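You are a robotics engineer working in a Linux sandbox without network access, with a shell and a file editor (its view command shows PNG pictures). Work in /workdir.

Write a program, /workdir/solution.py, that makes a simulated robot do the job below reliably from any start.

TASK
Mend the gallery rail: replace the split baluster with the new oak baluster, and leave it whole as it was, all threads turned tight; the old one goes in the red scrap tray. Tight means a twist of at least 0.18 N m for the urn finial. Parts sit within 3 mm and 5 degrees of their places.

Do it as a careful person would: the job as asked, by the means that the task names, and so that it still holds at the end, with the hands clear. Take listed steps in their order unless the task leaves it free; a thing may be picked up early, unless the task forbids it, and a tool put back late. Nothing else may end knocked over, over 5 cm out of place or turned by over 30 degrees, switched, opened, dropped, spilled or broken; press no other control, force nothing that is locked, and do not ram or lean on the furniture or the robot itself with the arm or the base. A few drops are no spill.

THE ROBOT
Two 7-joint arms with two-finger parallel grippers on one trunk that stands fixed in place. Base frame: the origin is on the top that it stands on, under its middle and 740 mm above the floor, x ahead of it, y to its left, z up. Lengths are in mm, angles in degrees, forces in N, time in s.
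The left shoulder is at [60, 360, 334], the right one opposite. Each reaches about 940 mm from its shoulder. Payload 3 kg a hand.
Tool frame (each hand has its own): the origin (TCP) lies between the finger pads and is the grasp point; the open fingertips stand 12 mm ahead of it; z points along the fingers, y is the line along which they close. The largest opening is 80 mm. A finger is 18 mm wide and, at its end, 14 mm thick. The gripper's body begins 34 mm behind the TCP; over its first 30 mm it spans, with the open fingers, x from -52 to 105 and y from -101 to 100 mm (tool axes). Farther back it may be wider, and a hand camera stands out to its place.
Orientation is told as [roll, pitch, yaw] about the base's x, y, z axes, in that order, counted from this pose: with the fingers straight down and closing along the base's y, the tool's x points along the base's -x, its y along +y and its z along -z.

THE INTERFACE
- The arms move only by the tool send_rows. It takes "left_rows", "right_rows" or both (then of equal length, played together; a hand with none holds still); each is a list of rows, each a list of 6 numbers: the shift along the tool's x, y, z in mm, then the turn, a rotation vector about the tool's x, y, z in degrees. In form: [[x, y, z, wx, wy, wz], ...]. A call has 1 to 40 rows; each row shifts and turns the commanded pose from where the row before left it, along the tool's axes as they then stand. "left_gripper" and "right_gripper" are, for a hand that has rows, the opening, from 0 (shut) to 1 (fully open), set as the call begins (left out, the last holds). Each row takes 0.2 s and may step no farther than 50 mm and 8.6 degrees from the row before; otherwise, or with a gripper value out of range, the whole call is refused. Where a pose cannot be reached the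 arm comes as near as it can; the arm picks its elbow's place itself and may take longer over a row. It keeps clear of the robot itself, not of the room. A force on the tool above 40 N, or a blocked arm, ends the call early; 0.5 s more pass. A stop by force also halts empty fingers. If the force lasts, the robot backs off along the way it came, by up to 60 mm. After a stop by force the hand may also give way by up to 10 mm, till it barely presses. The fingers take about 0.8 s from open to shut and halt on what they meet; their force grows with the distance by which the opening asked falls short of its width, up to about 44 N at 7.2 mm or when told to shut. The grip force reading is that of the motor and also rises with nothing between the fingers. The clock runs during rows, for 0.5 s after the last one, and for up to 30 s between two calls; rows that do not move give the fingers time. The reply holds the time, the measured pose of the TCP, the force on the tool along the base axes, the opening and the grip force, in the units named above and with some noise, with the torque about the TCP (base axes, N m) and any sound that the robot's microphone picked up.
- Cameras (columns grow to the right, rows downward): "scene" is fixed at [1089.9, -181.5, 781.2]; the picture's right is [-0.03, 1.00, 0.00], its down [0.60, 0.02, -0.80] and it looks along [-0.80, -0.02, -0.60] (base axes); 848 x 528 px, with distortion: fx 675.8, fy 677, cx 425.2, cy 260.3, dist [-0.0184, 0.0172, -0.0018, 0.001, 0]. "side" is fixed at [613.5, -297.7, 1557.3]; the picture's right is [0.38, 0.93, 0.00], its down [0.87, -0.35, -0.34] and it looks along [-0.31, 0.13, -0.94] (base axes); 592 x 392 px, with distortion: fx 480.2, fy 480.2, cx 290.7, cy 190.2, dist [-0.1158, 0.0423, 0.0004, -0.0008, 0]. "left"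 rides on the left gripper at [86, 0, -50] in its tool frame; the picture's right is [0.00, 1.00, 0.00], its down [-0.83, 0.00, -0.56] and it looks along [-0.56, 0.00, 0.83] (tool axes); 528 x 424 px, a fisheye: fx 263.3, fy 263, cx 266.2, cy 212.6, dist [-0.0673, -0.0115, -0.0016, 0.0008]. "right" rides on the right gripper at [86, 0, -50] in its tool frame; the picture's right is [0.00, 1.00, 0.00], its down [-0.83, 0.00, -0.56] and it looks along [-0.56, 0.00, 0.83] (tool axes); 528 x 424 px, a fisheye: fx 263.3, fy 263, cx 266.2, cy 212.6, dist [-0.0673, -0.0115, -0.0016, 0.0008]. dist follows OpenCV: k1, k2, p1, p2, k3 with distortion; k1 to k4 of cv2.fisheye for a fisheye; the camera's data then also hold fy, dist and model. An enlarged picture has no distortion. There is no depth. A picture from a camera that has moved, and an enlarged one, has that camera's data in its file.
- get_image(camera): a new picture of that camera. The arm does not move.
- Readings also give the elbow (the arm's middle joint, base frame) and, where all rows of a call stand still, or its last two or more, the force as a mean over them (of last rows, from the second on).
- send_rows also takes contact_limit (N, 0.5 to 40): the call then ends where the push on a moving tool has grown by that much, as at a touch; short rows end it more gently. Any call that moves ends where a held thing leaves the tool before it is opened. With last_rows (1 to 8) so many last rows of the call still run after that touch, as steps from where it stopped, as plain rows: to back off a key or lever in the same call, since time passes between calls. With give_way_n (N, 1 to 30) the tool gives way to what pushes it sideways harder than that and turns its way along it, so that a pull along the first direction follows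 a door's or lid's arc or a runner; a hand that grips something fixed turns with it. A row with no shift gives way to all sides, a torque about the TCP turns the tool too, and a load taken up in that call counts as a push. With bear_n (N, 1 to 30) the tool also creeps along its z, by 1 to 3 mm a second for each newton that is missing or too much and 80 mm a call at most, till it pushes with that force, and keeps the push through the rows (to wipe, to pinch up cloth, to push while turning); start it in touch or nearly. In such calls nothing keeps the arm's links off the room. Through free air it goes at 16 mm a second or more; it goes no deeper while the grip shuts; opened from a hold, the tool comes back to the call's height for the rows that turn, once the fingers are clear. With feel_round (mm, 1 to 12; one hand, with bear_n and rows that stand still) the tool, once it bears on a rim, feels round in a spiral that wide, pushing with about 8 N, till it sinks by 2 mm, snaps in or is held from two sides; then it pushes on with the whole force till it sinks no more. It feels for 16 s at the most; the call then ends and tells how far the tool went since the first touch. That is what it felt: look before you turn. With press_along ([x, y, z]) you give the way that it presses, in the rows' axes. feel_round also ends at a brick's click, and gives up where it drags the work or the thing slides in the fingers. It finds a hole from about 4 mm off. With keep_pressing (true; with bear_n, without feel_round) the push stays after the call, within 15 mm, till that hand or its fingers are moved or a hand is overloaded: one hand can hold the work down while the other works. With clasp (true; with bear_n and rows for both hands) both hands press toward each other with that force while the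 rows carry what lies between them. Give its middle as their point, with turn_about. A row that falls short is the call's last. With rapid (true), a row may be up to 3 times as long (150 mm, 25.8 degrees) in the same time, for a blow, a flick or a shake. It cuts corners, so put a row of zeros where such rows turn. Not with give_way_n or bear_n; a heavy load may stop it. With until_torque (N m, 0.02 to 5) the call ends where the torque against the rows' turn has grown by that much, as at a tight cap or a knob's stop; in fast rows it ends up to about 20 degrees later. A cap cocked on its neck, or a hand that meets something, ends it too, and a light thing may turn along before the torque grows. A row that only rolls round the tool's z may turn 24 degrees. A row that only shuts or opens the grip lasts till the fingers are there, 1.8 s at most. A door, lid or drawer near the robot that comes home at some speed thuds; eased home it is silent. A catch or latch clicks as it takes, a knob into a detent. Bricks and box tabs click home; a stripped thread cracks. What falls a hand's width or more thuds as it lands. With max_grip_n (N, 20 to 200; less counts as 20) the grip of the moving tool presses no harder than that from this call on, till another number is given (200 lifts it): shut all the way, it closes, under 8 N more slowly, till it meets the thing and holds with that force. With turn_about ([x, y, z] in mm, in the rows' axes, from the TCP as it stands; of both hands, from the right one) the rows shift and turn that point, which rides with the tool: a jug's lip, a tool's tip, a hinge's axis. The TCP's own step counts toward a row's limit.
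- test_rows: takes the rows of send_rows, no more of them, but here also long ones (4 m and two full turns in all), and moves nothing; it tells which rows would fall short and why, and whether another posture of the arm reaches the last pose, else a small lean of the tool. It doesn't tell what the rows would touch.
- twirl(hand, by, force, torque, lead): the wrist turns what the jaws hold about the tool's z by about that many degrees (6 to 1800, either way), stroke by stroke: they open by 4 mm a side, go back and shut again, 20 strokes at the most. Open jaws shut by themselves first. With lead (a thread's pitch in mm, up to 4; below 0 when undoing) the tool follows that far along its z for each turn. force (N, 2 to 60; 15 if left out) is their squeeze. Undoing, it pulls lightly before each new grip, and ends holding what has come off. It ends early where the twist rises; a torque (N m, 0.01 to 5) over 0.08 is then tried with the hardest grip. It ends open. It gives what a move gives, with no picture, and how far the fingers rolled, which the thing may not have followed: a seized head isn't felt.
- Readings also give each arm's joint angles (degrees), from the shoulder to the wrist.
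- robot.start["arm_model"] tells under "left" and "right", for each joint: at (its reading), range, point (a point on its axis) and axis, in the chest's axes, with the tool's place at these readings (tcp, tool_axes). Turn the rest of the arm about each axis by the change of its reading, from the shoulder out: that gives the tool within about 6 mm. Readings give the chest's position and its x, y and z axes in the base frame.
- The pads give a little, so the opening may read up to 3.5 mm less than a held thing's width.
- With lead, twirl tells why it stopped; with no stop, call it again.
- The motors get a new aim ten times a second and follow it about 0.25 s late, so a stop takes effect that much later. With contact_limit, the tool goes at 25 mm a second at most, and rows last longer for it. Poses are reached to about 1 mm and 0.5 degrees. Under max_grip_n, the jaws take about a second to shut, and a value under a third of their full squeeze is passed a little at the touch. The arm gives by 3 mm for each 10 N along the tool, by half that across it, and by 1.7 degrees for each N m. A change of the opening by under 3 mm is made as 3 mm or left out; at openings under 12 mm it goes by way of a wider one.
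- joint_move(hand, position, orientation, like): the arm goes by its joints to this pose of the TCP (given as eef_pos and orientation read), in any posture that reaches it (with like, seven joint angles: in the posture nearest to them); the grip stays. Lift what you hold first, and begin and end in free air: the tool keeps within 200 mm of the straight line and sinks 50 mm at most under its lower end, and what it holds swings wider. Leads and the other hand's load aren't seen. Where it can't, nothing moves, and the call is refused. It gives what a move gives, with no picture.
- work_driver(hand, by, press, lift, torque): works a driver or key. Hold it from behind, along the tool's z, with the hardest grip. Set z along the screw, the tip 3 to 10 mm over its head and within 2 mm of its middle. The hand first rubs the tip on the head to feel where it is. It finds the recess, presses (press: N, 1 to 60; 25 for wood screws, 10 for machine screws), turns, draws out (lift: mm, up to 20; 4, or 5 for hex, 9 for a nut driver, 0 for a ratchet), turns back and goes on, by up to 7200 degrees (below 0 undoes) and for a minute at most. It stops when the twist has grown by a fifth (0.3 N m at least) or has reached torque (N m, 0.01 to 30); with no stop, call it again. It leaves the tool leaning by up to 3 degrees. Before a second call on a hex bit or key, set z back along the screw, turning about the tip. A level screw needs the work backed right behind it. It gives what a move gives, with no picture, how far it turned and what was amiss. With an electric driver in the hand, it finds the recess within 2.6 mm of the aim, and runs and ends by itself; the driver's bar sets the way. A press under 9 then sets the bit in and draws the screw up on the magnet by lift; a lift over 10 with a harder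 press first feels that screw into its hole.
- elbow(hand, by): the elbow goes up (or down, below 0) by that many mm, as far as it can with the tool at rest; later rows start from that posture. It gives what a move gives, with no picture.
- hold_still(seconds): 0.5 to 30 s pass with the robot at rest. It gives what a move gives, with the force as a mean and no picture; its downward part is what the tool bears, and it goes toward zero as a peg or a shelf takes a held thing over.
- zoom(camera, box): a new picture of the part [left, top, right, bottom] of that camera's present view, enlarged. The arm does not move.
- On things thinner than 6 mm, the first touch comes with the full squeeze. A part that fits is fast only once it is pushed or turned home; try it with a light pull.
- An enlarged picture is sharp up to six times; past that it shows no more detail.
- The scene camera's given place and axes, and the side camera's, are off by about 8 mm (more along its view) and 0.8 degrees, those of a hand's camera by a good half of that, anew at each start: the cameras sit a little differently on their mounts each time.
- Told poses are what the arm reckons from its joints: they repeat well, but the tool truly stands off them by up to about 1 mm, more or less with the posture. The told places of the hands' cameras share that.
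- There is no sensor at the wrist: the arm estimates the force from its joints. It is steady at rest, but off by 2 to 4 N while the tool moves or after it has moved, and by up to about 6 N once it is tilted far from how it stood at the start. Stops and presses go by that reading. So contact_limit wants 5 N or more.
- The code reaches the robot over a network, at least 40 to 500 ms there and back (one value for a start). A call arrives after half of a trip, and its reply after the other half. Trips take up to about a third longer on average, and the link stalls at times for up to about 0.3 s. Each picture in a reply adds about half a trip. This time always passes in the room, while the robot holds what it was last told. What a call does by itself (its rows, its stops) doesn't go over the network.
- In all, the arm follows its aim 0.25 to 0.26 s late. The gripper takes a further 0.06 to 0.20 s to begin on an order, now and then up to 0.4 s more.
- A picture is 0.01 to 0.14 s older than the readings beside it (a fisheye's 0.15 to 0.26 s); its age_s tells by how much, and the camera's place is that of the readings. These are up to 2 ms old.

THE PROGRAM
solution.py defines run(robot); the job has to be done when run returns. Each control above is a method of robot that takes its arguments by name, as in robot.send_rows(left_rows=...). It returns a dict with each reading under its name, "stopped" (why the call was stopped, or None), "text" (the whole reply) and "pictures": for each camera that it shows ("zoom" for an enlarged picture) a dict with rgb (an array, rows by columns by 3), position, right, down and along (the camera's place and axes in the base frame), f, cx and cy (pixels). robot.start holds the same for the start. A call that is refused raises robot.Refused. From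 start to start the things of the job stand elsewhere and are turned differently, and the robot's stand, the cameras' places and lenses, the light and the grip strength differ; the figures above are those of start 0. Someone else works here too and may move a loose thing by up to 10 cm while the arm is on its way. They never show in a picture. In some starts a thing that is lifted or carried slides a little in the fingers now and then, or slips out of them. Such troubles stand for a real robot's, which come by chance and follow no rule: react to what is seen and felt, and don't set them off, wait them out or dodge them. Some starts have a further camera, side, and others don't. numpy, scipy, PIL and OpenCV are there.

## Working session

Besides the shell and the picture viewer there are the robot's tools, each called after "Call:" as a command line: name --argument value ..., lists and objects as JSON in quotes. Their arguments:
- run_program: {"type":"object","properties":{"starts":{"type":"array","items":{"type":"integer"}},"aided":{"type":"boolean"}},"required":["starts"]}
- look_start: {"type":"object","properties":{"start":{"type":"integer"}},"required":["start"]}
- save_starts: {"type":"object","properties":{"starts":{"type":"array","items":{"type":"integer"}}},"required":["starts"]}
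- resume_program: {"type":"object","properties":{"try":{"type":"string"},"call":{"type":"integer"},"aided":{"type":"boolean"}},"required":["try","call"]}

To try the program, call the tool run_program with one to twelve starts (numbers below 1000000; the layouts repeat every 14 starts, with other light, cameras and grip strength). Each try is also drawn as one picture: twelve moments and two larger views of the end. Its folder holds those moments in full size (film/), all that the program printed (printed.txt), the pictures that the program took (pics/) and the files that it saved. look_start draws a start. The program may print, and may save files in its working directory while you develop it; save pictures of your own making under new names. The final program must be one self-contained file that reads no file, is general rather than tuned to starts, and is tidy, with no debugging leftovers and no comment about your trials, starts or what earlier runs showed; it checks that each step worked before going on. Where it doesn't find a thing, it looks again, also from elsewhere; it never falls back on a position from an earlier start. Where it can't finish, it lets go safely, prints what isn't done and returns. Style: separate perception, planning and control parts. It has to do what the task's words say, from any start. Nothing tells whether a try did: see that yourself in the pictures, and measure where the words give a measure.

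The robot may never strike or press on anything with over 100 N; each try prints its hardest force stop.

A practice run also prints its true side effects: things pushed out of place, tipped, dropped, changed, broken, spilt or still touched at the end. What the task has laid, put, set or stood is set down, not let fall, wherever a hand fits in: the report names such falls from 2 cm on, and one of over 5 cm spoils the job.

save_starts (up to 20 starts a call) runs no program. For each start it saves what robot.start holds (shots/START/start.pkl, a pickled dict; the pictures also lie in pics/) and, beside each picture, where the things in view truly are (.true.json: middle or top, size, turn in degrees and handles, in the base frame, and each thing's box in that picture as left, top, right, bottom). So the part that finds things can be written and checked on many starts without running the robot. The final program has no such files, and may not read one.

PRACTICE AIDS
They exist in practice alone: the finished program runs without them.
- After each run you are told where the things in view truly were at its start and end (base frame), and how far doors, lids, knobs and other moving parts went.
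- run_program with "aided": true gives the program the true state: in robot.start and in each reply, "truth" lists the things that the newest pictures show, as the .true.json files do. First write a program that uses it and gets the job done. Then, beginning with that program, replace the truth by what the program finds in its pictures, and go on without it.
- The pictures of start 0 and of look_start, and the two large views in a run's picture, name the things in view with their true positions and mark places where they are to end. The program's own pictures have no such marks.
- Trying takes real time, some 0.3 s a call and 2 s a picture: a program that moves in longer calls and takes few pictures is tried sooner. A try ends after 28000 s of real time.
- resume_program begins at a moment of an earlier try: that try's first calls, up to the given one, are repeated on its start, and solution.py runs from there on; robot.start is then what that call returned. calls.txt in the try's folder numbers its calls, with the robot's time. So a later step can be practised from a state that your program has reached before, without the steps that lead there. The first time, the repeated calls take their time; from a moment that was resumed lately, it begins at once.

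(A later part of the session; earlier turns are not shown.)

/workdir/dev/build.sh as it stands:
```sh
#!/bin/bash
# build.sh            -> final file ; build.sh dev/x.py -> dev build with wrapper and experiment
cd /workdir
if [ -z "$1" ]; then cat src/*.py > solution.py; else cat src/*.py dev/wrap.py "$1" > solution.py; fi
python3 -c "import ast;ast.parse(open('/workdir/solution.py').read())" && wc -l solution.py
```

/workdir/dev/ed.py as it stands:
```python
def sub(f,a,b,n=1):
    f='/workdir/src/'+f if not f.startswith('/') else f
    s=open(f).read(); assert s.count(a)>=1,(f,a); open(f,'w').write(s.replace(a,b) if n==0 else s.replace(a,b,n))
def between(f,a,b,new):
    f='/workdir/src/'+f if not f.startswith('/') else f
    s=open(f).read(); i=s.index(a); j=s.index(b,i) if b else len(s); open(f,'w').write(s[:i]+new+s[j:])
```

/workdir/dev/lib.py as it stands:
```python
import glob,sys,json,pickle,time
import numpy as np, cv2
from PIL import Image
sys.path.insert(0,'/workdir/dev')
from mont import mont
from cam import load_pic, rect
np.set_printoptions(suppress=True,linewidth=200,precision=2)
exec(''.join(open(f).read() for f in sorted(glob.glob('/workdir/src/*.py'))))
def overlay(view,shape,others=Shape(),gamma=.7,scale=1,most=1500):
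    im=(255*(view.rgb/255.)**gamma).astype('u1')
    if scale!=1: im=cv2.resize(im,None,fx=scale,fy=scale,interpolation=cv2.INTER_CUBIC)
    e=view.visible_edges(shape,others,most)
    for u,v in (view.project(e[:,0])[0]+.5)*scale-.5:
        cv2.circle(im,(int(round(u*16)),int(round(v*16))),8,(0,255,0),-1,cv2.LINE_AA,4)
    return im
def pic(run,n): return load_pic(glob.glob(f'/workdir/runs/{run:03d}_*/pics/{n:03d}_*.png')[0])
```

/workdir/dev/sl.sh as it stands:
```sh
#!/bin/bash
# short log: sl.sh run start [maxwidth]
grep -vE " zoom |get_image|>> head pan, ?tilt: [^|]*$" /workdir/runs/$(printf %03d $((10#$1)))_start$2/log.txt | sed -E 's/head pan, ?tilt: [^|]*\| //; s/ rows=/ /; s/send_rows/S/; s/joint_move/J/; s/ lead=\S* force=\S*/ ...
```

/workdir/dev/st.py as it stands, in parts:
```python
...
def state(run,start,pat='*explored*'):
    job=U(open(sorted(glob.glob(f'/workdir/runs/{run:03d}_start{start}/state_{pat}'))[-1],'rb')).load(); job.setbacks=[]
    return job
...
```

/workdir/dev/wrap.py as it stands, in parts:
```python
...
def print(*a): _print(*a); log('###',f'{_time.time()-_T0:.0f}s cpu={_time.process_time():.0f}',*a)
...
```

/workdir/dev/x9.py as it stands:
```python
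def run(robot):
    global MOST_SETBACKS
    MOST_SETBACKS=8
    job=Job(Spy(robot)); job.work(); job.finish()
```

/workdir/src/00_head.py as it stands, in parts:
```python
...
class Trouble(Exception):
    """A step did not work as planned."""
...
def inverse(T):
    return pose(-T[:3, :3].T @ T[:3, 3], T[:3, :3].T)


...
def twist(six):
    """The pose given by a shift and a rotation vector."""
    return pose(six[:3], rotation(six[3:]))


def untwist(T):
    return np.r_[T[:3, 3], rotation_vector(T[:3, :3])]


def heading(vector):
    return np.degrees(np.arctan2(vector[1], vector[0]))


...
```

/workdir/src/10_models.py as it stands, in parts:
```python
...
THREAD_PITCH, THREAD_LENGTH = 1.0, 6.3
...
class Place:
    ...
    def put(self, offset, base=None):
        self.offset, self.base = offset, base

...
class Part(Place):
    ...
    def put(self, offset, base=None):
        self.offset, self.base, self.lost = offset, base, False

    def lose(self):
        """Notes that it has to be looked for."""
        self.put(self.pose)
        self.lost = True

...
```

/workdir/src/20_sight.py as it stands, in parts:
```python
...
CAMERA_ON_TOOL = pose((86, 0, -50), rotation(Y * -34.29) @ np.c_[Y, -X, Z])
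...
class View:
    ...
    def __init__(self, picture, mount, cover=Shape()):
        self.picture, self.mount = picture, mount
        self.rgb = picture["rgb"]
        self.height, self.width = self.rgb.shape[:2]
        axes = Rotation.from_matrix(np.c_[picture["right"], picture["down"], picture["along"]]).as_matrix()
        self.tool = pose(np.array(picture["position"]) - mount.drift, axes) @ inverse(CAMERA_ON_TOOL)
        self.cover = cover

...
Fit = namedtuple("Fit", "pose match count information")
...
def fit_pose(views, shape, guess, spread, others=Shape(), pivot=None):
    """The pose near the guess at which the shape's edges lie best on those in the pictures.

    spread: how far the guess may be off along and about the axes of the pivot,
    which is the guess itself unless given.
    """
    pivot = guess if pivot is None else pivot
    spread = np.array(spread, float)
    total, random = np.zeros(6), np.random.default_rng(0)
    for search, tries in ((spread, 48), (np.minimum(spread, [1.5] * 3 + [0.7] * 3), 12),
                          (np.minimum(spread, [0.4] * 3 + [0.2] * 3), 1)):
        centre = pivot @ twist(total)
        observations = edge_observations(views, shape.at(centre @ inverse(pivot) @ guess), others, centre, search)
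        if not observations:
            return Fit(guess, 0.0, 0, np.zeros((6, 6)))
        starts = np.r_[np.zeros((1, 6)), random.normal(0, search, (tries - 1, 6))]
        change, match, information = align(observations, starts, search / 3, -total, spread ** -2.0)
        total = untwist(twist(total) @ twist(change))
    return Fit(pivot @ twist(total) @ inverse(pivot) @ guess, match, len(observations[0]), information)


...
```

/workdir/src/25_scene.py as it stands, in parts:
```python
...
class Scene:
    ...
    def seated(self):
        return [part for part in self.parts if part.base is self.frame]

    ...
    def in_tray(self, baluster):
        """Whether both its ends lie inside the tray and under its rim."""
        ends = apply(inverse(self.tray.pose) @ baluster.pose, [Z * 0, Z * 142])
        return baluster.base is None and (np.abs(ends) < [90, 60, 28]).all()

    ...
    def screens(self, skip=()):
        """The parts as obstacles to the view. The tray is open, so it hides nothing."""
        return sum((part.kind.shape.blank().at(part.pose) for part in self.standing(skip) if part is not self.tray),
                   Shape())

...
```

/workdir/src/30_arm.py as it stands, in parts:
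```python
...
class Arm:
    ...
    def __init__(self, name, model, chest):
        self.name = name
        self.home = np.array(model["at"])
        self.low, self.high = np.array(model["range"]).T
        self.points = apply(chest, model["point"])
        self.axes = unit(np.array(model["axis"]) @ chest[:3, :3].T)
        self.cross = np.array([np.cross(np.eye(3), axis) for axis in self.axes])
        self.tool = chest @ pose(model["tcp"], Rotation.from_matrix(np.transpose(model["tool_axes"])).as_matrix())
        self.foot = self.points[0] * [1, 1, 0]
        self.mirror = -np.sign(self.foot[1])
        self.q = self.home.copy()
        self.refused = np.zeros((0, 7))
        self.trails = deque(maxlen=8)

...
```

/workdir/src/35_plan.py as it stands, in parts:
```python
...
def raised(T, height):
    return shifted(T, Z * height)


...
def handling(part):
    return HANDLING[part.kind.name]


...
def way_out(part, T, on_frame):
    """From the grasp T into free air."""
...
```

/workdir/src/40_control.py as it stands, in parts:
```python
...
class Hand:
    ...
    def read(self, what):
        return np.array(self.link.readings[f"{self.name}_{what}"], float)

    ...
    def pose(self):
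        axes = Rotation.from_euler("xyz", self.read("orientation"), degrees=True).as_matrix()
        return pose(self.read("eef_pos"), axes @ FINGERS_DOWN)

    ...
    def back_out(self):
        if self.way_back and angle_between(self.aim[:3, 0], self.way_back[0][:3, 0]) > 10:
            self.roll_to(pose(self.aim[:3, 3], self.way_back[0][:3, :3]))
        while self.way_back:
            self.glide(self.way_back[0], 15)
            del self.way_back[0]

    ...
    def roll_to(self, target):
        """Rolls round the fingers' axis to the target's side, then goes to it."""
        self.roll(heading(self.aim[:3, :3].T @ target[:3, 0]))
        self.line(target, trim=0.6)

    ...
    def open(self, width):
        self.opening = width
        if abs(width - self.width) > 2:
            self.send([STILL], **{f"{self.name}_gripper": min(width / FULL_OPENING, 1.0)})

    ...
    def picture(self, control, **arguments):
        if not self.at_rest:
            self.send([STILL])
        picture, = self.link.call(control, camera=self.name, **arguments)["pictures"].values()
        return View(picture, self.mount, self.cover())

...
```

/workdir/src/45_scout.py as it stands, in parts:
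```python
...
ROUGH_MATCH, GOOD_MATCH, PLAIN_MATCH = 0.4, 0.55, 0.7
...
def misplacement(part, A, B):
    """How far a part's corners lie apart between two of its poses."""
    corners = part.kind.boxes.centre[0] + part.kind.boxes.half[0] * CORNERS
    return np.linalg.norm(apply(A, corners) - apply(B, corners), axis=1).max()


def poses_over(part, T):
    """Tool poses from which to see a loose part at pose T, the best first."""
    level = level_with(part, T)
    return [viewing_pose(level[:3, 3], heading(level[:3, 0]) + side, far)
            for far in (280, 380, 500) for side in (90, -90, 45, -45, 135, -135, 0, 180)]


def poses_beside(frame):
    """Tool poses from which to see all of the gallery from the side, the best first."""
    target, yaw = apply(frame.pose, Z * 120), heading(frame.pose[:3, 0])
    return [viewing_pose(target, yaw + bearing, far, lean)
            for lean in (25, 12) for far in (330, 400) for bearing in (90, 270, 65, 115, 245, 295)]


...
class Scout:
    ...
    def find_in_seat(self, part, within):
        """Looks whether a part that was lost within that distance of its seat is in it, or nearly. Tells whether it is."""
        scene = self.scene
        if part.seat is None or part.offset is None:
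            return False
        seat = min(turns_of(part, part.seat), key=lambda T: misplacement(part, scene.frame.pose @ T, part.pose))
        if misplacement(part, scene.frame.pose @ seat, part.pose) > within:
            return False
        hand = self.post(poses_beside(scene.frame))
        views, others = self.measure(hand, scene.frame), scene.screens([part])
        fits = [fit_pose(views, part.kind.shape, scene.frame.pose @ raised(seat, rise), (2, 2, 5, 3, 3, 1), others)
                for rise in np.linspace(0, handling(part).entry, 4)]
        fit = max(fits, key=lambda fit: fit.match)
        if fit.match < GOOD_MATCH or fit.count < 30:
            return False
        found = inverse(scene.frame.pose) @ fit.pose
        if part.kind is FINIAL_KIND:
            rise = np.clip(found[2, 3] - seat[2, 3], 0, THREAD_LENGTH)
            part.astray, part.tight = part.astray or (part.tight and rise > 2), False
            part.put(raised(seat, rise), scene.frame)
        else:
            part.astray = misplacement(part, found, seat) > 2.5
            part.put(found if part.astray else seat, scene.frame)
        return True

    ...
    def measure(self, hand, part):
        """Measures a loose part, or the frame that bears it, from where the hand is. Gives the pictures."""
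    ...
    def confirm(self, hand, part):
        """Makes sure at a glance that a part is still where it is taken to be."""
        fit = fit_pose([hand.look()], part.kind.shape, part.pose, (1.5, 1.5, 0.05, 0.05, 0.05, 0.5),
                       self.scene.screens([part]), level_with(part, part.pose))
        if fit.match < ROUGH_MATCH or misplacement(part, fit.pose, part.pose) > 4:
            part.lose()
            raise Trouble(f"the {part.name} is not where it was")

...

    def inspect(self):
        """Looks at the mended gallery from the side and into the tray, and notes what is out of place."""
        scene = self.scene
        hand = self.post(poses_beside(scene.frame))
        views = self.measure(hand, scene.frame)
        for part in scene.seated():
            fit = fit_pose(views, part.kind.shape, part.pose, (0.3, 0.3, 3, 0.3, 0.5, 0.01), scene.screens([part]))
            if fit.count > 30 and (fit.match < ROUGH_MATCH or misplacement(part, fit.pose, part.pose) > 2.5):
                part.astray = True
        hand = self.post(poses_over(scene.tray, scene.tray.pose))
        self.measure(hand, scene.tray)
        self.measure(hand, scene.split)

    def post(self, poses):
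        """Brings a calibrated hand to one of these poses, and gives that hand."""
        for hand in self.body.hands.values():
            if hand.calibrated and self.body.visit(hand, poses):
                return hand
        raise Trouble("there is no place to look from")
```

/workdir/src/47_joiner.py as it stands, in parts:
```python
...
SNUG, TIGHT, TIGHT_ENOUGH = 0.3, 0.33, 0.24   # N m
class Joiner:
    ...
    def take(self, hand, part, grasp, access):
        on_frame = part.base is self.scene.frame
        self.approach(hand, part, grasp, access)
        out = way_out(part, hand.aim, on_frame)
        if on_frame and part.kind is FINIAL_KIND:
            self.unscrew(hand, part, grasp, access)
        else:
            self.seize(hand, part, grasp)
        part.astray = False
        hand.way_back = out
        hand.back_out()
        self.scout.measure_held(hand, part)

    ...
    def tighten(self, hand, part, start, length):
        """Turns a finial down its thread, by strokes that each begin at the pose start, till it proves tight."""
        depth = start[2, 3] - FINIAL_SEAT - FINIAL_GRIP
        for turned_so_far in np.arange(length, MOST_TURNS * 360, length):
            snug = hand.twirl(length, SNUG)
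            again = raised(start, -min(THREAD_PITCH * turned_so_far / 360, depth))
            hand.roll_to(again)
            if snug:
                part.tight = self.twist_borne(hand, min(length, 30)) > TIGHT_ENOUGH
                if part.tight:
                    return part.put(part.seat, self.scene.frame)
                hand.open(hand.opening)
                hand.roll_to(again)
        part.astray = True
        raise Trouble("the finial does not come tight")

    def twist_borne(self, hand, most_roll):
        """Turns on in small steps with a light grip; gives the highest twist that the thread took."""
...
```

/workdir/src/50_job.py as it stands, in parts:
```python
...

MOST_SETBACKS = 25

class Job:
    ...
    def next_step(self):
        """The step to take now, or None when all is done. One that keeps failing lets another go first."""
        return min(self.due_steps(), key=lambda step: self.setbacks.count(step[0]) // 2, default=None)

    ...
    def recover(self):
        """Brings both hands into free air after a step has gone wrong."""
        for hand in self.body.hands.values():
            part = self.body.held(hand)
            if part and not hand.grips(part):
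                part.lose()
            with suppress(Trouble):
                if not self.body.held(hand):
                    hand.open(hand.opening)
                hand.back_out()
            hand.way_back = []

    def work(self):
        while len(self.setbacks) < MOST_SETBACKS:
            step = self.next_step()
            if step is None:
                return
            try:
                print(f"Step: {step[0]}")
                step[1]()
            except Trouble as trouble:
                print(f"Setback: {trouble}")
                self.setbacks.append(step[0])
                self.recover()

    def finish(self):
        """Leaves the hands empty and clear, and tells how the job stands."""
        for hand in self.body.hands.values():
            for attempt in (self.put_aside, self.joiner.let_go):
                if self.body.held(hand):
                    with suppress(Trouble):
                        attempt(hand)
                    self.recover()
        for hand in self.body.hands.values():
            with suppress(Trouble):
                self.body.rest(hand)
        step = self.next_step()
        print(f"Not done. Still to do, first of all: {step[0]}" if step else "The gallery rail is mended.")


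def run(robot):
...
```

```bash
cd /workdir; dev/sl.sh 29 27 170 | sed -n '280,303p;408,450p'; dev/sl.sh 29 27 200 | sed -n '720,756p'
```

```text
 TRUTH urnfinia[28,-204,246]/129/1
 fit62 sight d=[-0.19 -1.17 0.97 0.19 0.72 -0.06] at=[ 27.44 -204.36 218.43] yaw=133.59 m=0.69 n=277
 fit63 sight d=[ 0.47 0.13 -0.62 -0.13 -0.52 -0.08] at=[ 27.6 -204.12 219.05] yaw=133.67 m=0.76 n=349
 HELD finial change [-0.16 -0.1 0.55 0.06 0.2 -0.14] vs nominal [-0.35 -0.17 -0.15 0.6 -0.3 -0.27] at [ 27.6 -204.12 219.05]
 fit64 sight d=[-0.3 1.08 0.24 0.29 -0.14 0.2 ] at=[149.8 -87.96 0.17] yaw=43.31 m=0.62 n=393
 fit65 sight d=[ 0.29 -0.34 -0.28 -0. 0.02 0.08] at=[150.24 -88.01 -0.11] yaw=43.39 m=0.64 n=825
 fit66 stud_foot d=[ 0.06 0.28 -0. 0. 0. -0. ] at=[ 28.52 -204.31 181.51] yaw=43.39 m=0.61 n=83
#648 514s test_rows l 12:[0,0,33.9,0,0,-44]
#649 514s test_rows l 12:[0,0,33.9,0,0,44]
#650 515s S l 1:[-0.4,0.7,24.5,-0.1,-0,0.2] p=[28.4,-203.6,224.1] o=[-0.1,0,-77.2] F=[-1.1,1.7,0.1] M=[-0.33,-0.2,0.14] w=33.7/43.3
#651 516s S l 3:[-0.2,0.3,-0.1,-0.1,-0,-0.2] p=[29.5,-204,224.6] o=[0.2,0.2,-77.1] F=[-0.4,1.4,-0.6] M=[-0.29,-0.13,0.11] w=33.7/42.6
#652 516s S l 3:[0.2,-0.2,0.1,0.1,-0.1,-0.1] p=[29.1,-203.8,224.7] o=[0.1,0.1,-77.1] F=[-0.8,1.2,-0.8] M=[-0.26,-0.18,0.01] w=33.7/42.9
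#653 519s S l 6:[0,0,11,0,0,0] cl=6 p=[28.2,-203.1,218] o=[0.3,0,-77] F=[-1.6,2.7,-0.4] M=[-0.36,-0.36,0.09] w=33.7/43.4
 >> stopped in row 5 (left hand): touch
#654 520s S l 2:[0,0,0,0,0,36] p=[29,-203.4,217.9] o=[0.2,-0.1,-112.9] F=[-1.1,1.9,0] M=[-0.29,-0.3,-0.06] w=33.7/43.0
#655 521s S l 5:[0,0,0,0,0,-72] gripper=0.6 p=[29.5,-203.9,218] o=[-0.2,-0.2,-40.2] F=[-3,0.7,0.1] M=[-0.17,-0.41,-0.19] w=47.7/0.1
#656 532s twirl l by=72.0 torque=0.3 p=[28.4,-203,217.8] o=[-0.2,-0.1,-53] F=[-1.6,1,-1.5] M=[-0.21,-0.11,0.03] w=51.9/0.1
 >> fingers rolled: 72.0 | strokes: 2
#657 532s S l 1:[0,0,0,0,0,-12.1] p=[28.6,-203.2,217.7] o=[-0.2,0,-40.7] F=[-0.8,2,-1.3] M=[-0.28,-0.01,-0.02] w=51.9/0.0
#658 532s S l 1:[-0.8,-0.9,0.1,-0.2,0,0.1] p=[28.6,-204.3,217.9] o=[-0.2,0,-40.9] F=[-0.4,2.5,-0.9] M=[-0.28,0.06,-0.04] w=51.9/0.0
#659 543s twirl l by=72.0 torque=0.3 p=[28,-202.5,217.1] o=[-0.3,0.1,-53.3] F=[-1.3,1.5,-1] M=[-0.26,-0.22,0] w=52.6/0.2
 >> fingers rolled: 72.0 | strokes: 2
#660 543s S l 1:[0,0,0,0,0,-12.4] p=[28.3,-202.3,218] o=[-0.3,0.2,-40.7] F=[-0.5,0.7,-1.2] M=[-0.21,-0.09,-0.04] w=52.6/0.1
#661 544s S l 1:[-1.5,-1.2,0.2,-0.3,-0.2,0.1] p=[28.8,-204.7,217.9] o=[0,-0.2,-40.9] F=[-1.1,1.6,-1.3] M=[-0.22,-0.1,-0.03] w=52.6/0.0
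#740 774s twirl l by=72.0 torque=0.3 p=[26.1,-200.5,212] o=[0.1,0,-53] F=[-1.2,0.6,0] M=[-0.13,-0.37,-0.06] w=52.1/0.1
 >> fingers rolled: 72.0 | strokes: 2
#741 774s S l 1:[0,0,0,0,0,-12.1] p=[26,-200.5,211.9] o=[0.1,0,-41] F=[-2.5,0.5,0.1] M=[-0.03,-0.41,0.06] w=52.1/0.1
#742 775s S l 1:[-4.4,-1.3,-0.1,0.1,0,-0.1] p=[28.3,-203.9,211.4] o=[-0.3,-0.1,-41] F=[-1.4,1.8,0.4] M=[-0.23,-0.18,0.05] w=52.1/0.0
#743 781s twirl l by=72.0 torque=0.3 p=[26.5,-200.6,211.2] o=[-0.1,-0.1,-59.6] F=[-1.6,1.4,0.2] M=[-0.21,-0.36,-0.03] w=51.9/0.1
 >> fingers rolled: 41.0 | strokes: 2 | stopped: the twist at the wrist rose to the torque asked for
#744 781s S l 1:[0,0,0,0,0,-18.7] p=[25.8,-200.4,211.1] o=[-0.1,0,-40.5] F=[-0.7,1.5,0.8] M=[-0.08,-0.28,-0.05] w=51.9/0.0
#745 782s S l 1:[-4.4,-1.3,-0.9,-0.1,0,0.2] p=[29.1,-204.1,212.2] o=[-0.1,0,-40.8] F=[-2,1.8,0.3] M=[-0.13,-0.32,-0.02] w=51.9/0.0
#746 782s S l 2:[0,0,0,0,0,0] max_grip_n=25 gripper=0.0 p=[29.4,-203.8,212.2] o=[-0.1,0,-40.9] F=[-0.5,5.7,0.6] M=[-0.39,-0.12,-0.05] w=34.2/23.6
#747 783s S l 1:[0,0,0,0,0,2] p=[29.6,-204.3,212.2] o=[-0.1,0.1,-42.4] F=[-0.2,5.8,2.4] M=[0.05,-0.37,0.29] w=34.2/23.6
#748 783s S l 1:[0,0,0,0,0,0] p=[29.5,-204.3,212.2] o=[0,0.1,-42.6] F=[0.5,6.5,2.3] M=[-0.11,-0.21,0.27] w=34.2/24.2
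#749 784s S l 1:[0,0,0,0,0,2] p=[28.8,-203.9,212.2] o=[0,0,-44.3] F=[-0.5,1.8,0.3] M=[0.02,-0.09,0.27] w=34.3/23.9
#750 784s S l 1:[0,0,0,0,0,0] p=[28.9,-203.9,212.1] o=[0,0,-44.6] F=[-1.9,0.2,0.3] M=[-0.23,0.03,0.03] w=34.3/24.0
#751 785s S l 1:[0,0,0,0,0,2] p=[28.8,-204.1,212.1] o=[0,0,-46.2] F=[-1.4,1.4,-0.4] M=[-0.17,-0.14,0.34] w=34.3/23.8
#752 785s S l 1:[0,0,0,0,0,0] p=[28.8,-204.1,212.1] o=[0,0,-46.5] F=[-1.1,0.1,-0.4] M=[-0.39,0.09,0.13] w=34.3/24.3
#753 786s S l 1:[0,0,0,0,0,2] p=[29,-204.5,212.1] o=[0,0,-48.6] F=[-2.1,-0.3,-0.2] M=[-0.21,-0.23,0.37] w=34.3/23.7
#754 786s S l 1:[0,0,0,0,0,0] p=[28.9,-204.5,212.1] o=[0,0,-48.9] F=[-2.2,-0.1,-0.2] M=[-0.44,0,0.06] w=34.3/24.2
#755 787s S l 1:[0,0,0,0,0,2] p=[28.7,-204.7,212.1] o=[0,0,-50.5] F=[-1.7,-0.7,-0.1] M=[-0.18,-0.35,0.22] w=34.2/23.0
#756 787s S l 1:[0,0,0,0,0,0] p=[28.6,-204.7,212.1] o=[0,-0.1,-50.8] F=[-2.5,-1.5,-0.2] M=[-0.25,-0.37,0.04] w=34.2/23.7
#757 788s S l 1:[0,0,0,0,0,2] p=[28.7,-205,212.1] o=[0,0,-52.6] F=[-1.1,0.5,-0.6] M=[-0.28,-0.17,0.35] w=34.2/23.3
#758 788s S l 1:[0,0,0,0,0,0] p=[28.7,-205.1,212.1] o=[0,0,-52.9] F=[-2,-1,-0.6] M=[-0.36,-0.26,0.07] w=34.0/23.2
#759 789s S l 1:[0,0,0,0,0,2] p=[28,-204.8,211.9] o=[0,0,-54.6] F=[-2.5,-2.2,-0.4] M=[-0.14,-0.28,0.3] w=34.0/22.8
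#760 789s S l 1:[0,0,0,0,0,0] p=[28.1,-205,211.9] o=[-0.1,0,-55] F=[-4.3,-0.6,-0.5] M=[-0.35,-0.01,0.03] w=34.0/22.7
#761 790s S l 1:[0,0,0,0,0,2] p=[28.1,-205.1,211.9] o=[-0.2,0,-56.9] F=[-2.6,0.3,-0.2] M=[-0.29,-0.06,0.21] w=33.9/22.6
#762 791s S l 1:[0,0,0,0,0,0] p=[28,-205.1,211.9] o=[-0.2,0,-57.1] F=[-1.8,1.3,0.8] M=[-0.05,-0.34,0.14] w=33.9/22.7
#763 792s S l 1:[0,0,0,0,0,2] p=[27.8,-205,211.9] o=[-0.2,-0.1,-58.8] F=[-4.2,0.4,-0.4] M=[-0.16,-0.27,0.42] w=33.9/22.2
#764 793s S l 1:[0,0,0,0,0,0] p=[28,-205,211.9] o=[-0.2,-0.1,-59] F=[-3,1.7,0.3] M=[-0.24,-0.13,0.45] w=33.9/22.1
#765 794s S l 1:[0,0,0,0,0,2] p=[27.9,-204.7,211.9] o=[-0.3,-0.1,-60.5] F=[-4.1,-1.2,0] M=[-0.11,-0.39,0.41] w=33.9/22.5
#766 794s S l 1:[0,0,0,0,0,0] p=[28.1,-204.5,211.9] o=[-0.3,-0.1,-60.7] F=[-4.4,-1.7,-0.4] M=[-0.19,-0.29,0.13] w=33.9/22.5
#767 795s S l 1:[0,0,0,0,0,2] p=[28.3,-204.9,211.8] o=[-0.3,-0.1,-62.3] F=[-3.2,0.7,0] M=[-0.28,-0.26,0.43] w=33.9/22.8
#768 795s S l 1:[0,0,0,0,0,0] p=[28.2,-204.9,211.8] o=[-0.4,-0.1,-62.7] F=[-2.4,-0.1,0] M=[-0.46,-0.07,0.23] w=33.9/22.5
#769 796s S l 1:[0,0,0,0,0,2] p=[27.9,-204.7,211.8] o=[-0.3,0.1,-64.4] F=[-2.2,1.4,-0.1] M=[-0.23,-0.35,0.42] w=34.0/22.5
#770 796s S l 1:[0,0,0,0,0,0] p=[27.9,-204.8,211.8] o=[-0.3,0.1,-64.6] F=[-1.8,2.3,1.2] M=[-0.13,-0.47,0.3] w=33.9/22.1
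#771 797s S l 1:[0,0,0,0,0,2] p=[28,-204.7,211.8] o=[-0.3,0,-66.5] F=[-4,-0.8,-0.6] M=[-0.24,-0.45,0.33] w=33.9/22.1
#772 797s S l 1:[0,0,0,0,0,0] p=[28,-204.6,211.8] o=[-0.3,0,-66.7] F=[-3.4,-0.8,-0.5] M=[-0.41,-0.2,0.35] w=33.9/22.8
#773 798s S l 1:[0,0,0,0,0,0] gripper=0.7 p=[29.1,-204.7,211.6] o=[-0.3,0,-67.2] F=[-0.9,1.2,-0.3] M=[-0.33,-0.35,0.09] w=55.9/0.0
#774 798s S l 8:[0.5,0.5,-36.4,0,0,10] cl=15 p=[29.7,-203.4,248.5] o=[-0.3,-0.2,-76.8] F=[-0.9,1.4,0] M=[-0.14,-0.21,-0.18] w=55.9/0.1
#775 799s S l 1:[0,0,0,0,0,0] p=[29.5,-203.4,248.3] o=[-0.3,-0.1,-76.8] F=[-1,1.3,0] M=[-0.13,-0.22,-0.18] w=55.9/0.1
 TRUTH galleryb[149,-84,95]/42/0 oakbalus[66,-159,90]/42/0 oakbalus[107,-121,90]/42/0 oakbalus[149,-84,90]/42/0 oakbalus[190,-46,90]/-138/0 oakbalus[232,-8,90]/42/0 morti
 fit67 confirm d=[ 1.85 -2.15 0.01 -0. 0. 0.01] at=[ 27.47 -207.12 181.51] yaw=43.39 m=0.20 n=243
 TROUBLE the finial is not where it was
### 799s cpu=36 Setback: the finial is not where it was
=== SAVED 776 find-the-finial
### 1000s cpu=61 Step: check the result
#1005 1002s J l p=[278.7,24.6,261.5] o=[-0.4,-1.5,-49] F=[-1.1,0.9,0.1] M=[-0.05,-0.28,0.1] w=56.3/0.0 q=[36,-22,21,152,11,48,0] dq=0
#1006 1003s J l p=[261.9,-106.5,311.5] o=[-12,-4.1,-140.5] F=[-1,0.1,-0.6] M=[-0.03,-0.19,-0.01] w=56.3/0.0 q=[46,1,19,119,7,71,-80] dq=0
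#1007 1003s J l p=[248.2,-195.3,323.2] o=[-0.1,-25.3,130.9] F=[-0.5,0.7,-0.2] M=[0.03,-0.11,0.05] w=56.3/0.1 q=[54,24,18,86,2,94,-158] dq=2
#1008 1004s S l 1:[0,0,0,0,0,0] p=[248.4,-195.4,323.4] o=[-0.1,-25.2,131.1] F=[-0.5,0.7,-0.3] M=[0.03,-0.1,0.05] w=56.3/0.0
 fit99 sight d=[ 0.44 -1.57 0.58 0.02 -0.02 0.46] at=[148.45 -80.77 1.24] yaw=41.38 m=0.70 n=458
 fit100 sight d=[-0.73 -2.61 5.35 -0.03 -0.03 1.01] at=[149.64 -83.23 6.63] yaw=41.47 m=0.60 n=968
 fit101 inspect d=[-0.17 -0.05 4.4 -0.11 -0.06 0. ] at=[ 67.25 -156.17 29.83] yaw=39.02 m=0.46 n=148
 fit102 inspect d=[-0.06 -0.01 4.44 0.03 -0.11 0. ] at=[ 108.47 -119.68 29.81] yaw=39.02 m=0.43 n=154
 fit103 inspect d=[ 0.05 -0.03 4.06 -0.1 -0.25 0. ] at=[149.74 -83.23 29.35] yaw=39.02 m=0.52 n=239
 fit104 inspect d=[ 0.12 -0.07 3.28 -0.5 0.07 -0. ] at=[232.16 -10.44 28.44] yaw=39.02 m=0.51 n=177
 fit105 inspect d=[-0.1 0.35 0.42 0.73 -1.59 0. ] at=[149.62 -83.11 153.71] yaw=39.01 m=0.66 n=347
 fit106 inspect d=[ 0.17 -0.46 0.97 1. -1.67 0. ] at=[150.39 -83.53 167.96] yaw=39.00 m=0.70 n=392
 fit107 inspect d=[ 0.04 -0.03 0.66 -0. -0.22 0. ] at=[ 26.52 -192.46 185.42] yaw=39.02 m=0.68 n=44
 fit108 inspect d=[ 0.44 -0.26 1.57 -0.54 -0.3 -0. ] at=[274. 25.96 185.99] yaw=39.02 m=0.52 n=81
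 fit109 inspect d=[ 0.03 -0.08 4.03 -0.23 0.11 -0. ] at=[190.89 -46.78 29.27] yaw=136.14 m=0.52 n=162
#1012 1008s J l p=[385.7,-61.1,270.6] o=[-6.4,-10.7,178.7] F=[-1.6,-0.7,0.8] M=[0.06,-0.39,0.07] w=56.3/0.1 q=[36,8,15,116,2,68,-131] dq=0
#1013 1008s J l p=[439.6,129.2,218.2] o=[0,0.1,-134.8] F=[-0.7,0.7,0.3] M=[-0.07,-0.16,0.09] w=56.3/0.0 q=[20,-8,11,146,2,41,-105] dq=1
#1014 1008s S l 1:[0,0,0,0,0,0] p=[439.6,129.2,218.1] o=[-0.1,0.2,-135] F=[-0.5,0.7,0.2] M=[-0.09,-0.15,0.1] w=56.3/0.0
 fit110 sight d=[ 0.71 -0.63 -0.02 -0.01 -0. 0.04] at=[416.76 106.93 -0.35] yaw=135.08 m=0.80 n=319
 fit111 sight d=[-0.54 0.65 -0.08 -0.06 -0. -0.03] at=[416.69 106.11 -0.43] yaw=135.05 m=0.82 n=721
 fit112 sight d=[ 0.27 0.6 -0. -0.01 0.01 0.15] at=[367.02 156.26 14.54] yaw=2.20 m=0.60 n=203
 fit113 sight d=[ 0.27 -0.99 0. -0.01 -0. -0.02] at=[366.53 155.38 14.53] yaw=-1.78 m=0.66 n=603
=== SAVED 1018 take-off-the-finial
### 1010s cpu=65 Step: take off the finial
 PLAN top rail right scores -0.9 1.4 to [260. 250. 9.] yaw 45 cpu 12
 PLAN finial left scores -0.6 5.4 to [ 290. -230. 28.] yaw 0 cpu 13
#1019 1043s J l p=[394.1,-18,234.5] o=[-2.8,4.2,-135] F=[-0.2,2.1,0.8] M=[-0.1,-0.02,0.05] w=56.3/0.1 q=[28,2,21,132,-6,50,-81] dq=9
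#1020 1044s J l p=[254,-148,245.2] o=[-0.6,5.5,-120.2] F=[0.1,0.9,-0.4] M=[0.06,-0.03,-0.01] w=56.3/0.0 q=[24,10,47,122,-14,56,-41] dq=1
#1021 1044s J l p=[88.5,-227.3,323.8] o=[1.2,-2.3,-101.8] F=[-0.9,0.7,-0.1] M=[-0.09,-0.19,-0.06] w=56.3/0.0 q=[18,21,76,112,-24,62,2] dq=1
#1022 1045s J l p=[27.2,-192.1,282.8] o=[0,0,-77.2] F=[-0.8,-0.1,-0.2] M=[0.04,-0.16,-0.03] w=56.3/0.1 q=[22,14,75,121,-16,56,28] dq=1
#1023 1045s S l 1:[0,0,0,0,0,0] p=[27.1,-192.1,282.7] o=[-0.1,0.1,-77.4] F=[-1.6,0,-0.2] M=[0.02,-0.26,-0.02] w=56.3/0.0
 fit114 sight d=[-3.86 4.19 -0.87 -0.23 -0.06 1.25] at=[144.01 -82.81 5.75] yaw=40.30 m=0.27 n=543
 TROUBLE the gallery base is not where it was
### 1046s cpu=93 Setback: the gallery base is not where it was
=== SAVED 1024 find-the-gallery-base
### 1046s cpu=93 Step: find the gallery base
```

```bash
cd /workdir/runs/029_start27; python3 -c "
import cv2,numpy as np
a=cv2.imread('fit099.jpg');b=cv2.imread('fit100.jpg');print(a.shape,b.shape)
im=np.hstack([a,b]);cv2.imwrite('/tmp/a.jpg',im)"; grep -n -A3 -E "^#(1009|1010|1011) " log.txt | cut -c1-400; grep TRUTH log.txt | sed -n '/gallery/p' | cut -c1-120 | tail -5
```

```text
(528, 528, 3) (528, 1056, 3)
1272:#1009 1004s get_image l 
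1273-   fit99 sight d=[ 0.44 -1.57  0.58  0.02 -0.02  0.46] at=[148.45 -80.77   1.24] yaw=41.38 m=0.70 n=458 sd=[0.22 0.37 0.3  0.11 0.11 0.15]
1274:#1010 1005s zoom l box=[93, 84, 265, 256]
1275:#1011 1005s zoom l box=[250, 84, 423, 257]
1276-   fit100 sight d=[-0.73 -2.61  5.35 -0.03 -0.03  1.01] at=[149.64 -83.23   6.63] yaw=41.47 m=0.60 n=968 sd=[0.1  0.17 0.14 0.07 0.06 0.08]
1277-   fit101 inspect d=[-0.17 -0.05  4.4  -0.11 -0.06  0.  ] at=[  67.25 -156.17   29.83] yaw=39.02 m=0.46 n=148 sd=[0.18 0.27 0.45 0.2  0.14 0.01]
1278-   fit102 inspect d=[-0.06 -0.01  4.44  0.03 -0.11  0.  ] at=[ 108.47 -119.68   29.81] yaw=39.02 m=0.43 n=154 sd=[0.16 0.28 0.47 0.21 0.11 0.01]
     TRUTH galleryb[151,-89,95]/43/0 oakbalus[69,-165,90]/43/0 oakbalus[110,-127,90]/43/0 oakbalus[151,-89,90]/43/0 oakb
     TRUTH galleryb[149,-84,95]/42/0 oakbalus[66,-159,90]/42/0 oakbalus[107,-121,90]/42/0 oakbalus[149,-84,90]/42/0 oakb
     TRUTH galleryb[148,-81,95]/41/0 oakbalus[64,-155,90]/42/0 oakbalus[106,-119,90]/42/0 oakbalus[148,-82,90]/42/0 oakb
     TRUTH galleryb[148,-80,95]/41/0 oakbalus[63,-154,90]/41/0 oakbalus[106,-117,90]/41/0 oakbalus[148,-81,90]/41/0 oakb
     TRUTH galleryb[147,-80,95]/41/0 oakbalus[147,-80,90]/41/0 oakbalus[231,-6,90]/41/0 mortised[147,-80,157]/41/0 molde
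```

View /tmp/a.jpg

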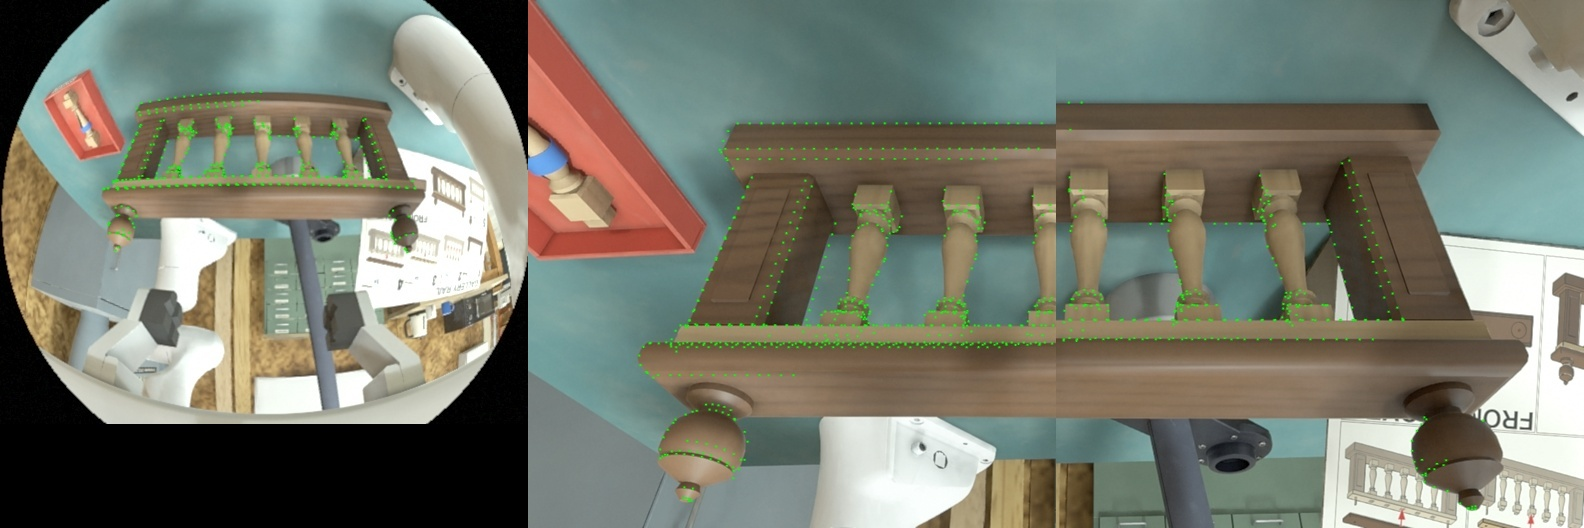

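```bash
cd /workdir/dev; sed -n 1,30p st.py; cat > /tmp/t.py <<'E'
from st import *
import glob,os
for run,start in ((29,27),(26,16),(26,17),(26,23)):
  for p in sorted(glob.glob(f'/workdir/runs/{run:03d}_start{start}/state_*')):
    j=state(run,start,os.path.basename(p)[6:10])
    e=[np.abs(q.pose[:3,:3].T@q.pose[:3,:3]-np.eye(3)).max() for q in j.scene.parts if q.offset is not None]
    print(run,start,os.path.basename(p),'%.0e %.0e'%(e[0],max(e)))
E
PYTHONPATH=. python3 /tmp/t.py 2>&1 | tail -60
```

```text
from lib import *
import os
class U(pickle.Unpickler):
    def persistent_load(s,k): return globals()[k]
def state(run,start,pat='*explored*'):
    job=U(open(sorted(glob.glob(f'/workdir/runs/{run:03d}_start{start}/state_{pat}'))[-1],'rb')).load(); job.setbacks=[]
    return job
def draw(scene,extra=(),arms=()):
    t=scene.table; im=np.zeros(t.bare.shape+(3,),'u1'); im[t.inside>0]=(90,90,90); im[t.bare]=(60,140,140)
    im=cv2.resize(im,None,fx=2,fy=2,interpolation=cv2.INTER_NEAREST)
    def box(b,col):
        for c,a,h in zip(b.centre,b.axes,b.half):
            k=c+(h*CORNERS)@a.T; cv2.polylines(im,[cv2.convexHull(((k-GRID[0,0])[:,1::-1]/CELL*2).astype(np.int32))],True,col,1)
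    box(scene.clutter,(255,0,255)); box(scene.boxes(),(255,255,0))
    for b in extra: box(b,(255,128,0))
    for y in (-360,0,360): cv2.circle(im,(int((y+800)/CELL*2),int((500+(60 if y else 0))/CELL*2)),int((88 if y else 55)/CELL*2),(255,255,255),1)
    return im

def dump(job,path):
    class P(pickle.Pickler):
        def persistent_id(s,o):
            if isinstance(o,type) and globals().get(o.__name__) is o and o.__name__ not in('Rotation',): return o.__name__
            if isinstance(o,Kind): return next(k for k,v in globals().items() if v is o and k.endswith('_KIND'))
    P(open(path,'wb')).dump(job)
def undump(path): return U(open(path,'rb')).load()
def why(P,arm,part,place,grasp):
    sc=P.scene; T,on=place.pose@grasp,place.base is sc.frame; skip=[part]+sc.lying_on(part); path=way_in(part,T)+way_out(part,T,on)
    boxes=hand_boxes(opening_for(part,grasp))
    if boxes.lowest(np.array(path)).min()<.5: return 'low'
    if not arm.may_reach(path): return 'far'
Traceback (most recent call last):
  File "/tmp/t.py", line 1, in <module>
    from st import *
  File "/workdir/dev/st.py", line 1, in <module>
    from lib import *
  File "/workdir/dev/lib.py", line 2, in <module>
    import numpy as np, cv2
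ModuleNotFoundError: No module named 'cv2'
```

```bash
cd /workdir/dev; echo $PYTHONPATH; PYTHONPATH=.:$PYTHONPATH python3 /tmp/t.py 2>&1 | tail -60
```

```text
Traceback (most recent call last):
  File "/tmp/t.py", line 5, in <module>
    j=state(run,start,os.path.basename(p)[6:10])
  File "/workdir/dev/st.py", line 6, in state
    job=U(open(sorted(glob.glob(f'/workdir/runs/{run:03d}_start{start}/state_{pat}'))[-1],'rb')).load(); job.setbacks=[]
               ~~~~~~~~~~~~~~~~~~~~~~~~~~~~~~~~~~~~~~~~~~~~~~~~~~~~~~~~~~~~~~~~~~~~~~^^^^
IndexError: list index out of range
```

```bash
cd /workdir/dev; sed -i "s/\[6:10\])/[6:10]+'*')/" /tmp/t.py; PYTHONPATH=.:$PYTHONPATH python3 /tmp/t.py 2>&1 | tail -60
```

```text
29 27 state_0784_tighten-the-finial.pkl 1e-07 1e-07
29 27 state_0840_find-the-finial.pkl 2e-06 2e-06
29 27 state_0850_tighten-the-finial.pkl 2e-05 2e-05
29 27 state_0907_fit-the-finial.pkl 3e-04 3e-04
29 27 state_1004_check-the-result.pkl 3e-03 3e-03
29 27 state_1018_take-off-the-finial.pkl 4e-02 4e-02
29 27 state_1024_find-the-gallery-base.pkl 4e-02 4e-02
29 27 state_1046_take-off-the-finial.pkl 2e-16 1e-14
29 27 state_1122_find-the-finial.pkl 2e-15 1e-14
29 27 state_1301_find-the-finial.pkl 2e-15 1e-14
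29 27 state_1495_find-the-finial.pkl 2e-15 1e-14
26 16 state_0059_explored.pkl 3e-16 1e-15
26 16 state_0132_take-off-the-finial.pkl 5e-15 5e-15
26 16 state_0252_take-off-the-top-rail.pkl 2e-15 2e-15
26 16 state_0291_put-the-top-rail-aside.pkl 3e-14 3e-14
26 16 state_0303_take-off-the-sub-rail.pkl 3e-14 3e-14
26 16 state_0343_scrap-the-split-baluster.pkl 4e-13 4e-13
26 16 state_0390_fit-the-new-baluster.pkl 5e-12 5e-12
26 16 state_0438_fit-the-sub-rail.pkl 6e-11 6e-11
26 16 state_0498_fit-the-top-rail.pkl 8e-10 8e-10
26 16 state_0546_fit-the-finial.pkl 1e-08 1e-08
26 16 state_0642_fit-the-finial.pkl 1e-07 1e-07
26 16 state_0769_check-the-result.pkl 2e-06 2e-06
26 16 state_0788_done.pkl 2e-05 2e-05
26 16 state_0792_done.pkl 2e-05 2e-05
26 17 state_0067_explored.pkl 4e-16 7e-16
26 17 state_0245_take-off-the-finial.pkl 6e-15 6e-15
26 17 state_0360_take-off-the-top-rail.pkl 4e-15 4e-15
26 17 state_0393_take-off-the-sub-rail.pkl 5e-14 5e-14
26 17 state_0432_scrap-the-split-baluster.pkl 6e-13 6e-13
26 17 state_0483_fit-the-new-baluster.pkl 8e-12 8e-12
26 17 state_0530_fit-the-sub-rail.pkl 1e-10 1e-10
26 17 state_0590_fit-the-top-rail.pkl 1e-09 1e-09
26 17 state_0642_fit-the-finial.pkl 2e-08 2e-08
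26 17 state_0691_take-off-the-finial.pkl 2e-07 2e-07
26 17 state_0869_fit-the-finial.pkl 3e-06 3e-06
26 17 state_0908_take-off-the-finial.pkl 4e-05 4e-05
26 17 state_1089_fit-the-finial.pkl 5e-04 5e-04
26 17 state_1132_take-off-the-finial.pkl 7e-03 7e-03
26 17 state_1314_take-off-the-finial.pkl 9e-02 9e-02
26 17 state_1318_find-the-gallery-base.pkl 9e-02 9e-02
26 17 state_1334_take-off-the-finial.pkl 2e-16 2e-15
26 17 state_1428_fit-the-finial.pkl 2e-15 2e-15
26 17 state_1544_fit-the-finial.pkl 2e-14 2e-14
26 17 state_1668_check-the-result.pkl 3e-13 3e-13
26 17 state_1688_done.pkl 4e-12 4e-12
26 17 state_1692_done.pkl 4e-12 4e-12
26 23 state_0065_explored.pkl 7e-16 8e-16
26 23 state_0192_take-off-the-finial.pkl 7e-15 7e-15
26 23 state_0262_take-off-the-top-rail.pkl 9e-14 9e-14
26 23 state_0332_take-off-the-sub-rail.pkl 4e-15 4e-15
26 23 state_0372_scrap-the-split-baluster.pkl 6e-14 6e-14
26 23 state_0420_fit-the-new-baluster.pkl 7e-13 7e-13
26 23 state_0463_fit-the-sub-rail.pkl 1e-11 1e-11
26 23 state_0524_fit-the-top-rail.pkl 1e-10 1e-10
26 23 state_0574_fit-the-finial.pkl 2e-09 2e-09
26 23 state_0747_fit-the-finial.pkl 2e-08 2e-08
26 23 state_0864_check-the-result.pkl 3e-07 3e-07
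26 23 state_0879_done.pkl 4e-06 4e-06
26 23 state_0883_done.pkl 4e-06 4e-06
```

```bash
cd /workdir/dev; cp -r ../src /tmp/src_bak4; cat > /tmp/e.py <<'E'
from ed import *
sub('00_head.py','''def heading(vector):''','''def rigid(T):
    """The same pose, rid of the rounding errors that products pile up."""
    return twist(untwist(T))


def heading(vector):''')
sub('20_sight.py','return Fit(pivot @ twist(total) @ inverse(pivot) @ guess, match,','return Fit(rigid(pivot @ twist(total) @ inverse(pivot) @ guess), match,')
sub('20_sight.py','''        axes = Rotation.from_matrix(np.c_[picture["right"], picture["down"], picture["along"]]).as_matrix()
        self.tool = pose(np.array(picture["position"]) - mount.drift, axes) @ inverse(CAMERA_ON_TOOL)
''','''        axes = np.c_[picture["right"], picture["down"], picture["along"]]
        self.tool = rigid(pose(np.array(picture["position"]) - mount.drift, axes)) @ inverse(CAMERA_ON_TOOL)
''')
sub('30_arm.py','''chest @ pose(model["tcp"], Rotation.from_matrix(np.transpose(model["tool_axes"])).as_matrix())''','''rigid(chest @ pose(model["tcp"], np.transpose(model["tool_axes"])))''')
sub('47_joiner.py','''        hand.back_out()
        self.scout.confirm(hand, part)

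    def set_down''','''        hand.back_out()
        if part.tight:
            self.scout.measure(hand, self.scene.frame)
        self.scout.confirm(hand, part)

    def set_down''')
between('47_joiner.py','''            again = raised(start, -min(THREAD''','''        part.astray = True
        raise Trouble("the finial does not come tight")''','''            again = raised(start, -min(THREAD_PITCH * turned_so_far / 360, depth))
            if snug:
                hand.roll_to(pose((*hand.pose[:2, 3], again[2, 3]), again[:3, :3]))
                part.tight = self.twist_borne(hand, min(length, 30)) > TIGHT_ENOUGH
                if part.tight:
                    return part.put(part.seat, self.scene.frame)
                hand.open(hand.opening)
            hand.roll_to(again)
''')
sub('45_scout.py','''            part.astray, part.tight = part.astray or (part.tight and rise > 2), False
''','''            if part.tight and rise > 2:
                part.astray, part.tight = True, False
''')
between('45_scout.py','''    def inspect(self):''','''        hand = self.post(poses_over(scene.tray''','''    def out_of_place(self, poses):
        """The parts on the frame that do not look seated from one of these poses."""
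        scene = self.scene
        views = self.measure(self.post(poses), scene.frame)
        fits = {part: fit_pose(views, part.kind.shape, part.pose, (0.3, 0.3, 3, 0.3, 0.5, 0.01), scene.screens([part]))
                for part in scene.seated()}
        return {part for part, fit in fits.items()
                if fit.count > 30 and (fit.match < ROUGH_MATCH or misplacement(part, fit.pose, part.pose) > 2.5)}

    def inspect(self):
        """Looks at the mended gallery from the side and into the tray, and notes what is out of place."""
        scene, poses = self.scene, poses_beside(self.scene.frame)
        suspects = self.out_of_place(poses)
        if suspects:
            for part in suspects & self.out_of_place(poses[::-1]):
                part.astray = True
''')
sub('50_job.py','MOST_SETBACKS = 25','MOST_SETBACKS, MOST_IN_A_ROW = 25, 7')
between('50_job.py','''    def work(self):''','''    def finish(self):''','''    def work(self):
        in_a_row = 0
        while len(self.setbacks) < MOST_SETBACKS and in_a_row < MOST_IN_A_ROW:
            step = self.next_step()
            if step is None:
                return
            try:
                print(f"Step: {step[0]}")
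                step[1]()
                in_a_row = 0
            except Trouble as trouble:
                print(f"Setback: {trouble}")
                self.setbacks.append(step[0])
                in_a_row += 1
                self.recover()

    def open_points(self):
        """All that is not done."""
        scene = self.scene
        if scene.split is None:
            return ["the parts have not all been found"]
        points = [f"a {part.name} is not in its place" for part in scene.parts
                  if part.seat is not None and part is not scene.split and (part.base is not scene.frame or part.astray)]
        points += ["a finial is not tight" for part in scene.finials if not part.tight]
        points += ["the split baluster is not in the tray"] * (not scene.in_tray(scene.split))
        return points or ["the result has not been checked"] * (not self.inspected)

''')
sub('50_job.py','''        step = self.next_step()
        print(f"Not done. Still to do, first of all: {step[0]}" if step else "The gallery rail is mended.")
''','''        points = self.open_points()
        print(f"Not done: {'; '.join(points)}." if points else "The gallery rail is mended.")
''')
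E
PYTHONPATH=. python3 /tmp/e.py; grep -n "\.tight" ../src/*.py; grep -n "def in_a_row" ../src/*.py
```

```text
../src/10_models.py:198:        self.lost, self.astray, self.tight = seat is None, False, False
../src/45_scout.py:188:            if part.tight and rise > 2:
../src/45_scout.py:189:                part.astray, part.tight = True, False
../src/47_joiner.py:85:        hand.way_back = hand.way_back[-1:] if part.tight else [backed(hand.aim, APPROACH)]
../src/47_joiner.py:87:        if part.tight:
../src/47_joiner.py:147:        part.tight = False
../src/47_joiner.py:185:        self.tighten(hand, part, raised(on_axis, THREAD_LENGTH) @ turn(Z, first), last - first)
../src/47_joiner.py:192:        self.tighten(hand, part, hand.aim, last - first)
../src/47_joiner.py:203:                part.tight = self.twist_borne(hand, min(length, 30)) > TIGHT_ENOUGH
../src/47_joiner.py:204:                if part.tight:
../src/50_job.py:40:        slack = [part for part in scene.finials if part.base is scene.frame and not part.tight]
../src/50_job.py:134:        points += ["a finial is not tight" for part in scene.finials if not part.tight]
../src/10_models.py:105:def in_a_row(shape, places):
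```

```bash
cd /workdir/dev; cat > /tmp/e.py <<'E'
from ed import *
s=open('/workdir/src/50_job.py').read().replace('in_a_row','streak'); open('/workdir/src/50_job.py','w').write(s)
sub('47_joiner.py','''        part.tight = False
        part.lose()
        hand.open(handling(part).width + 14)''','''        part.lose()
        hand.open(handling(part).width + 14)''')
sub('47_joiner.py','''        out = way_out(part, hand.aim, on_frame)
''','''        out, part.tight = way_out(part, hand.aim, on_frame), False
''')
E
PYTHONPATH=. python3 /tmp/e.py; cd ..; sed -i 's/MOST_SETBACKS=8/MOST_SETBACKS=12/' dev/x9.py; dev/build.sh dev/x9.py
```

```text
2357 solution.py
```

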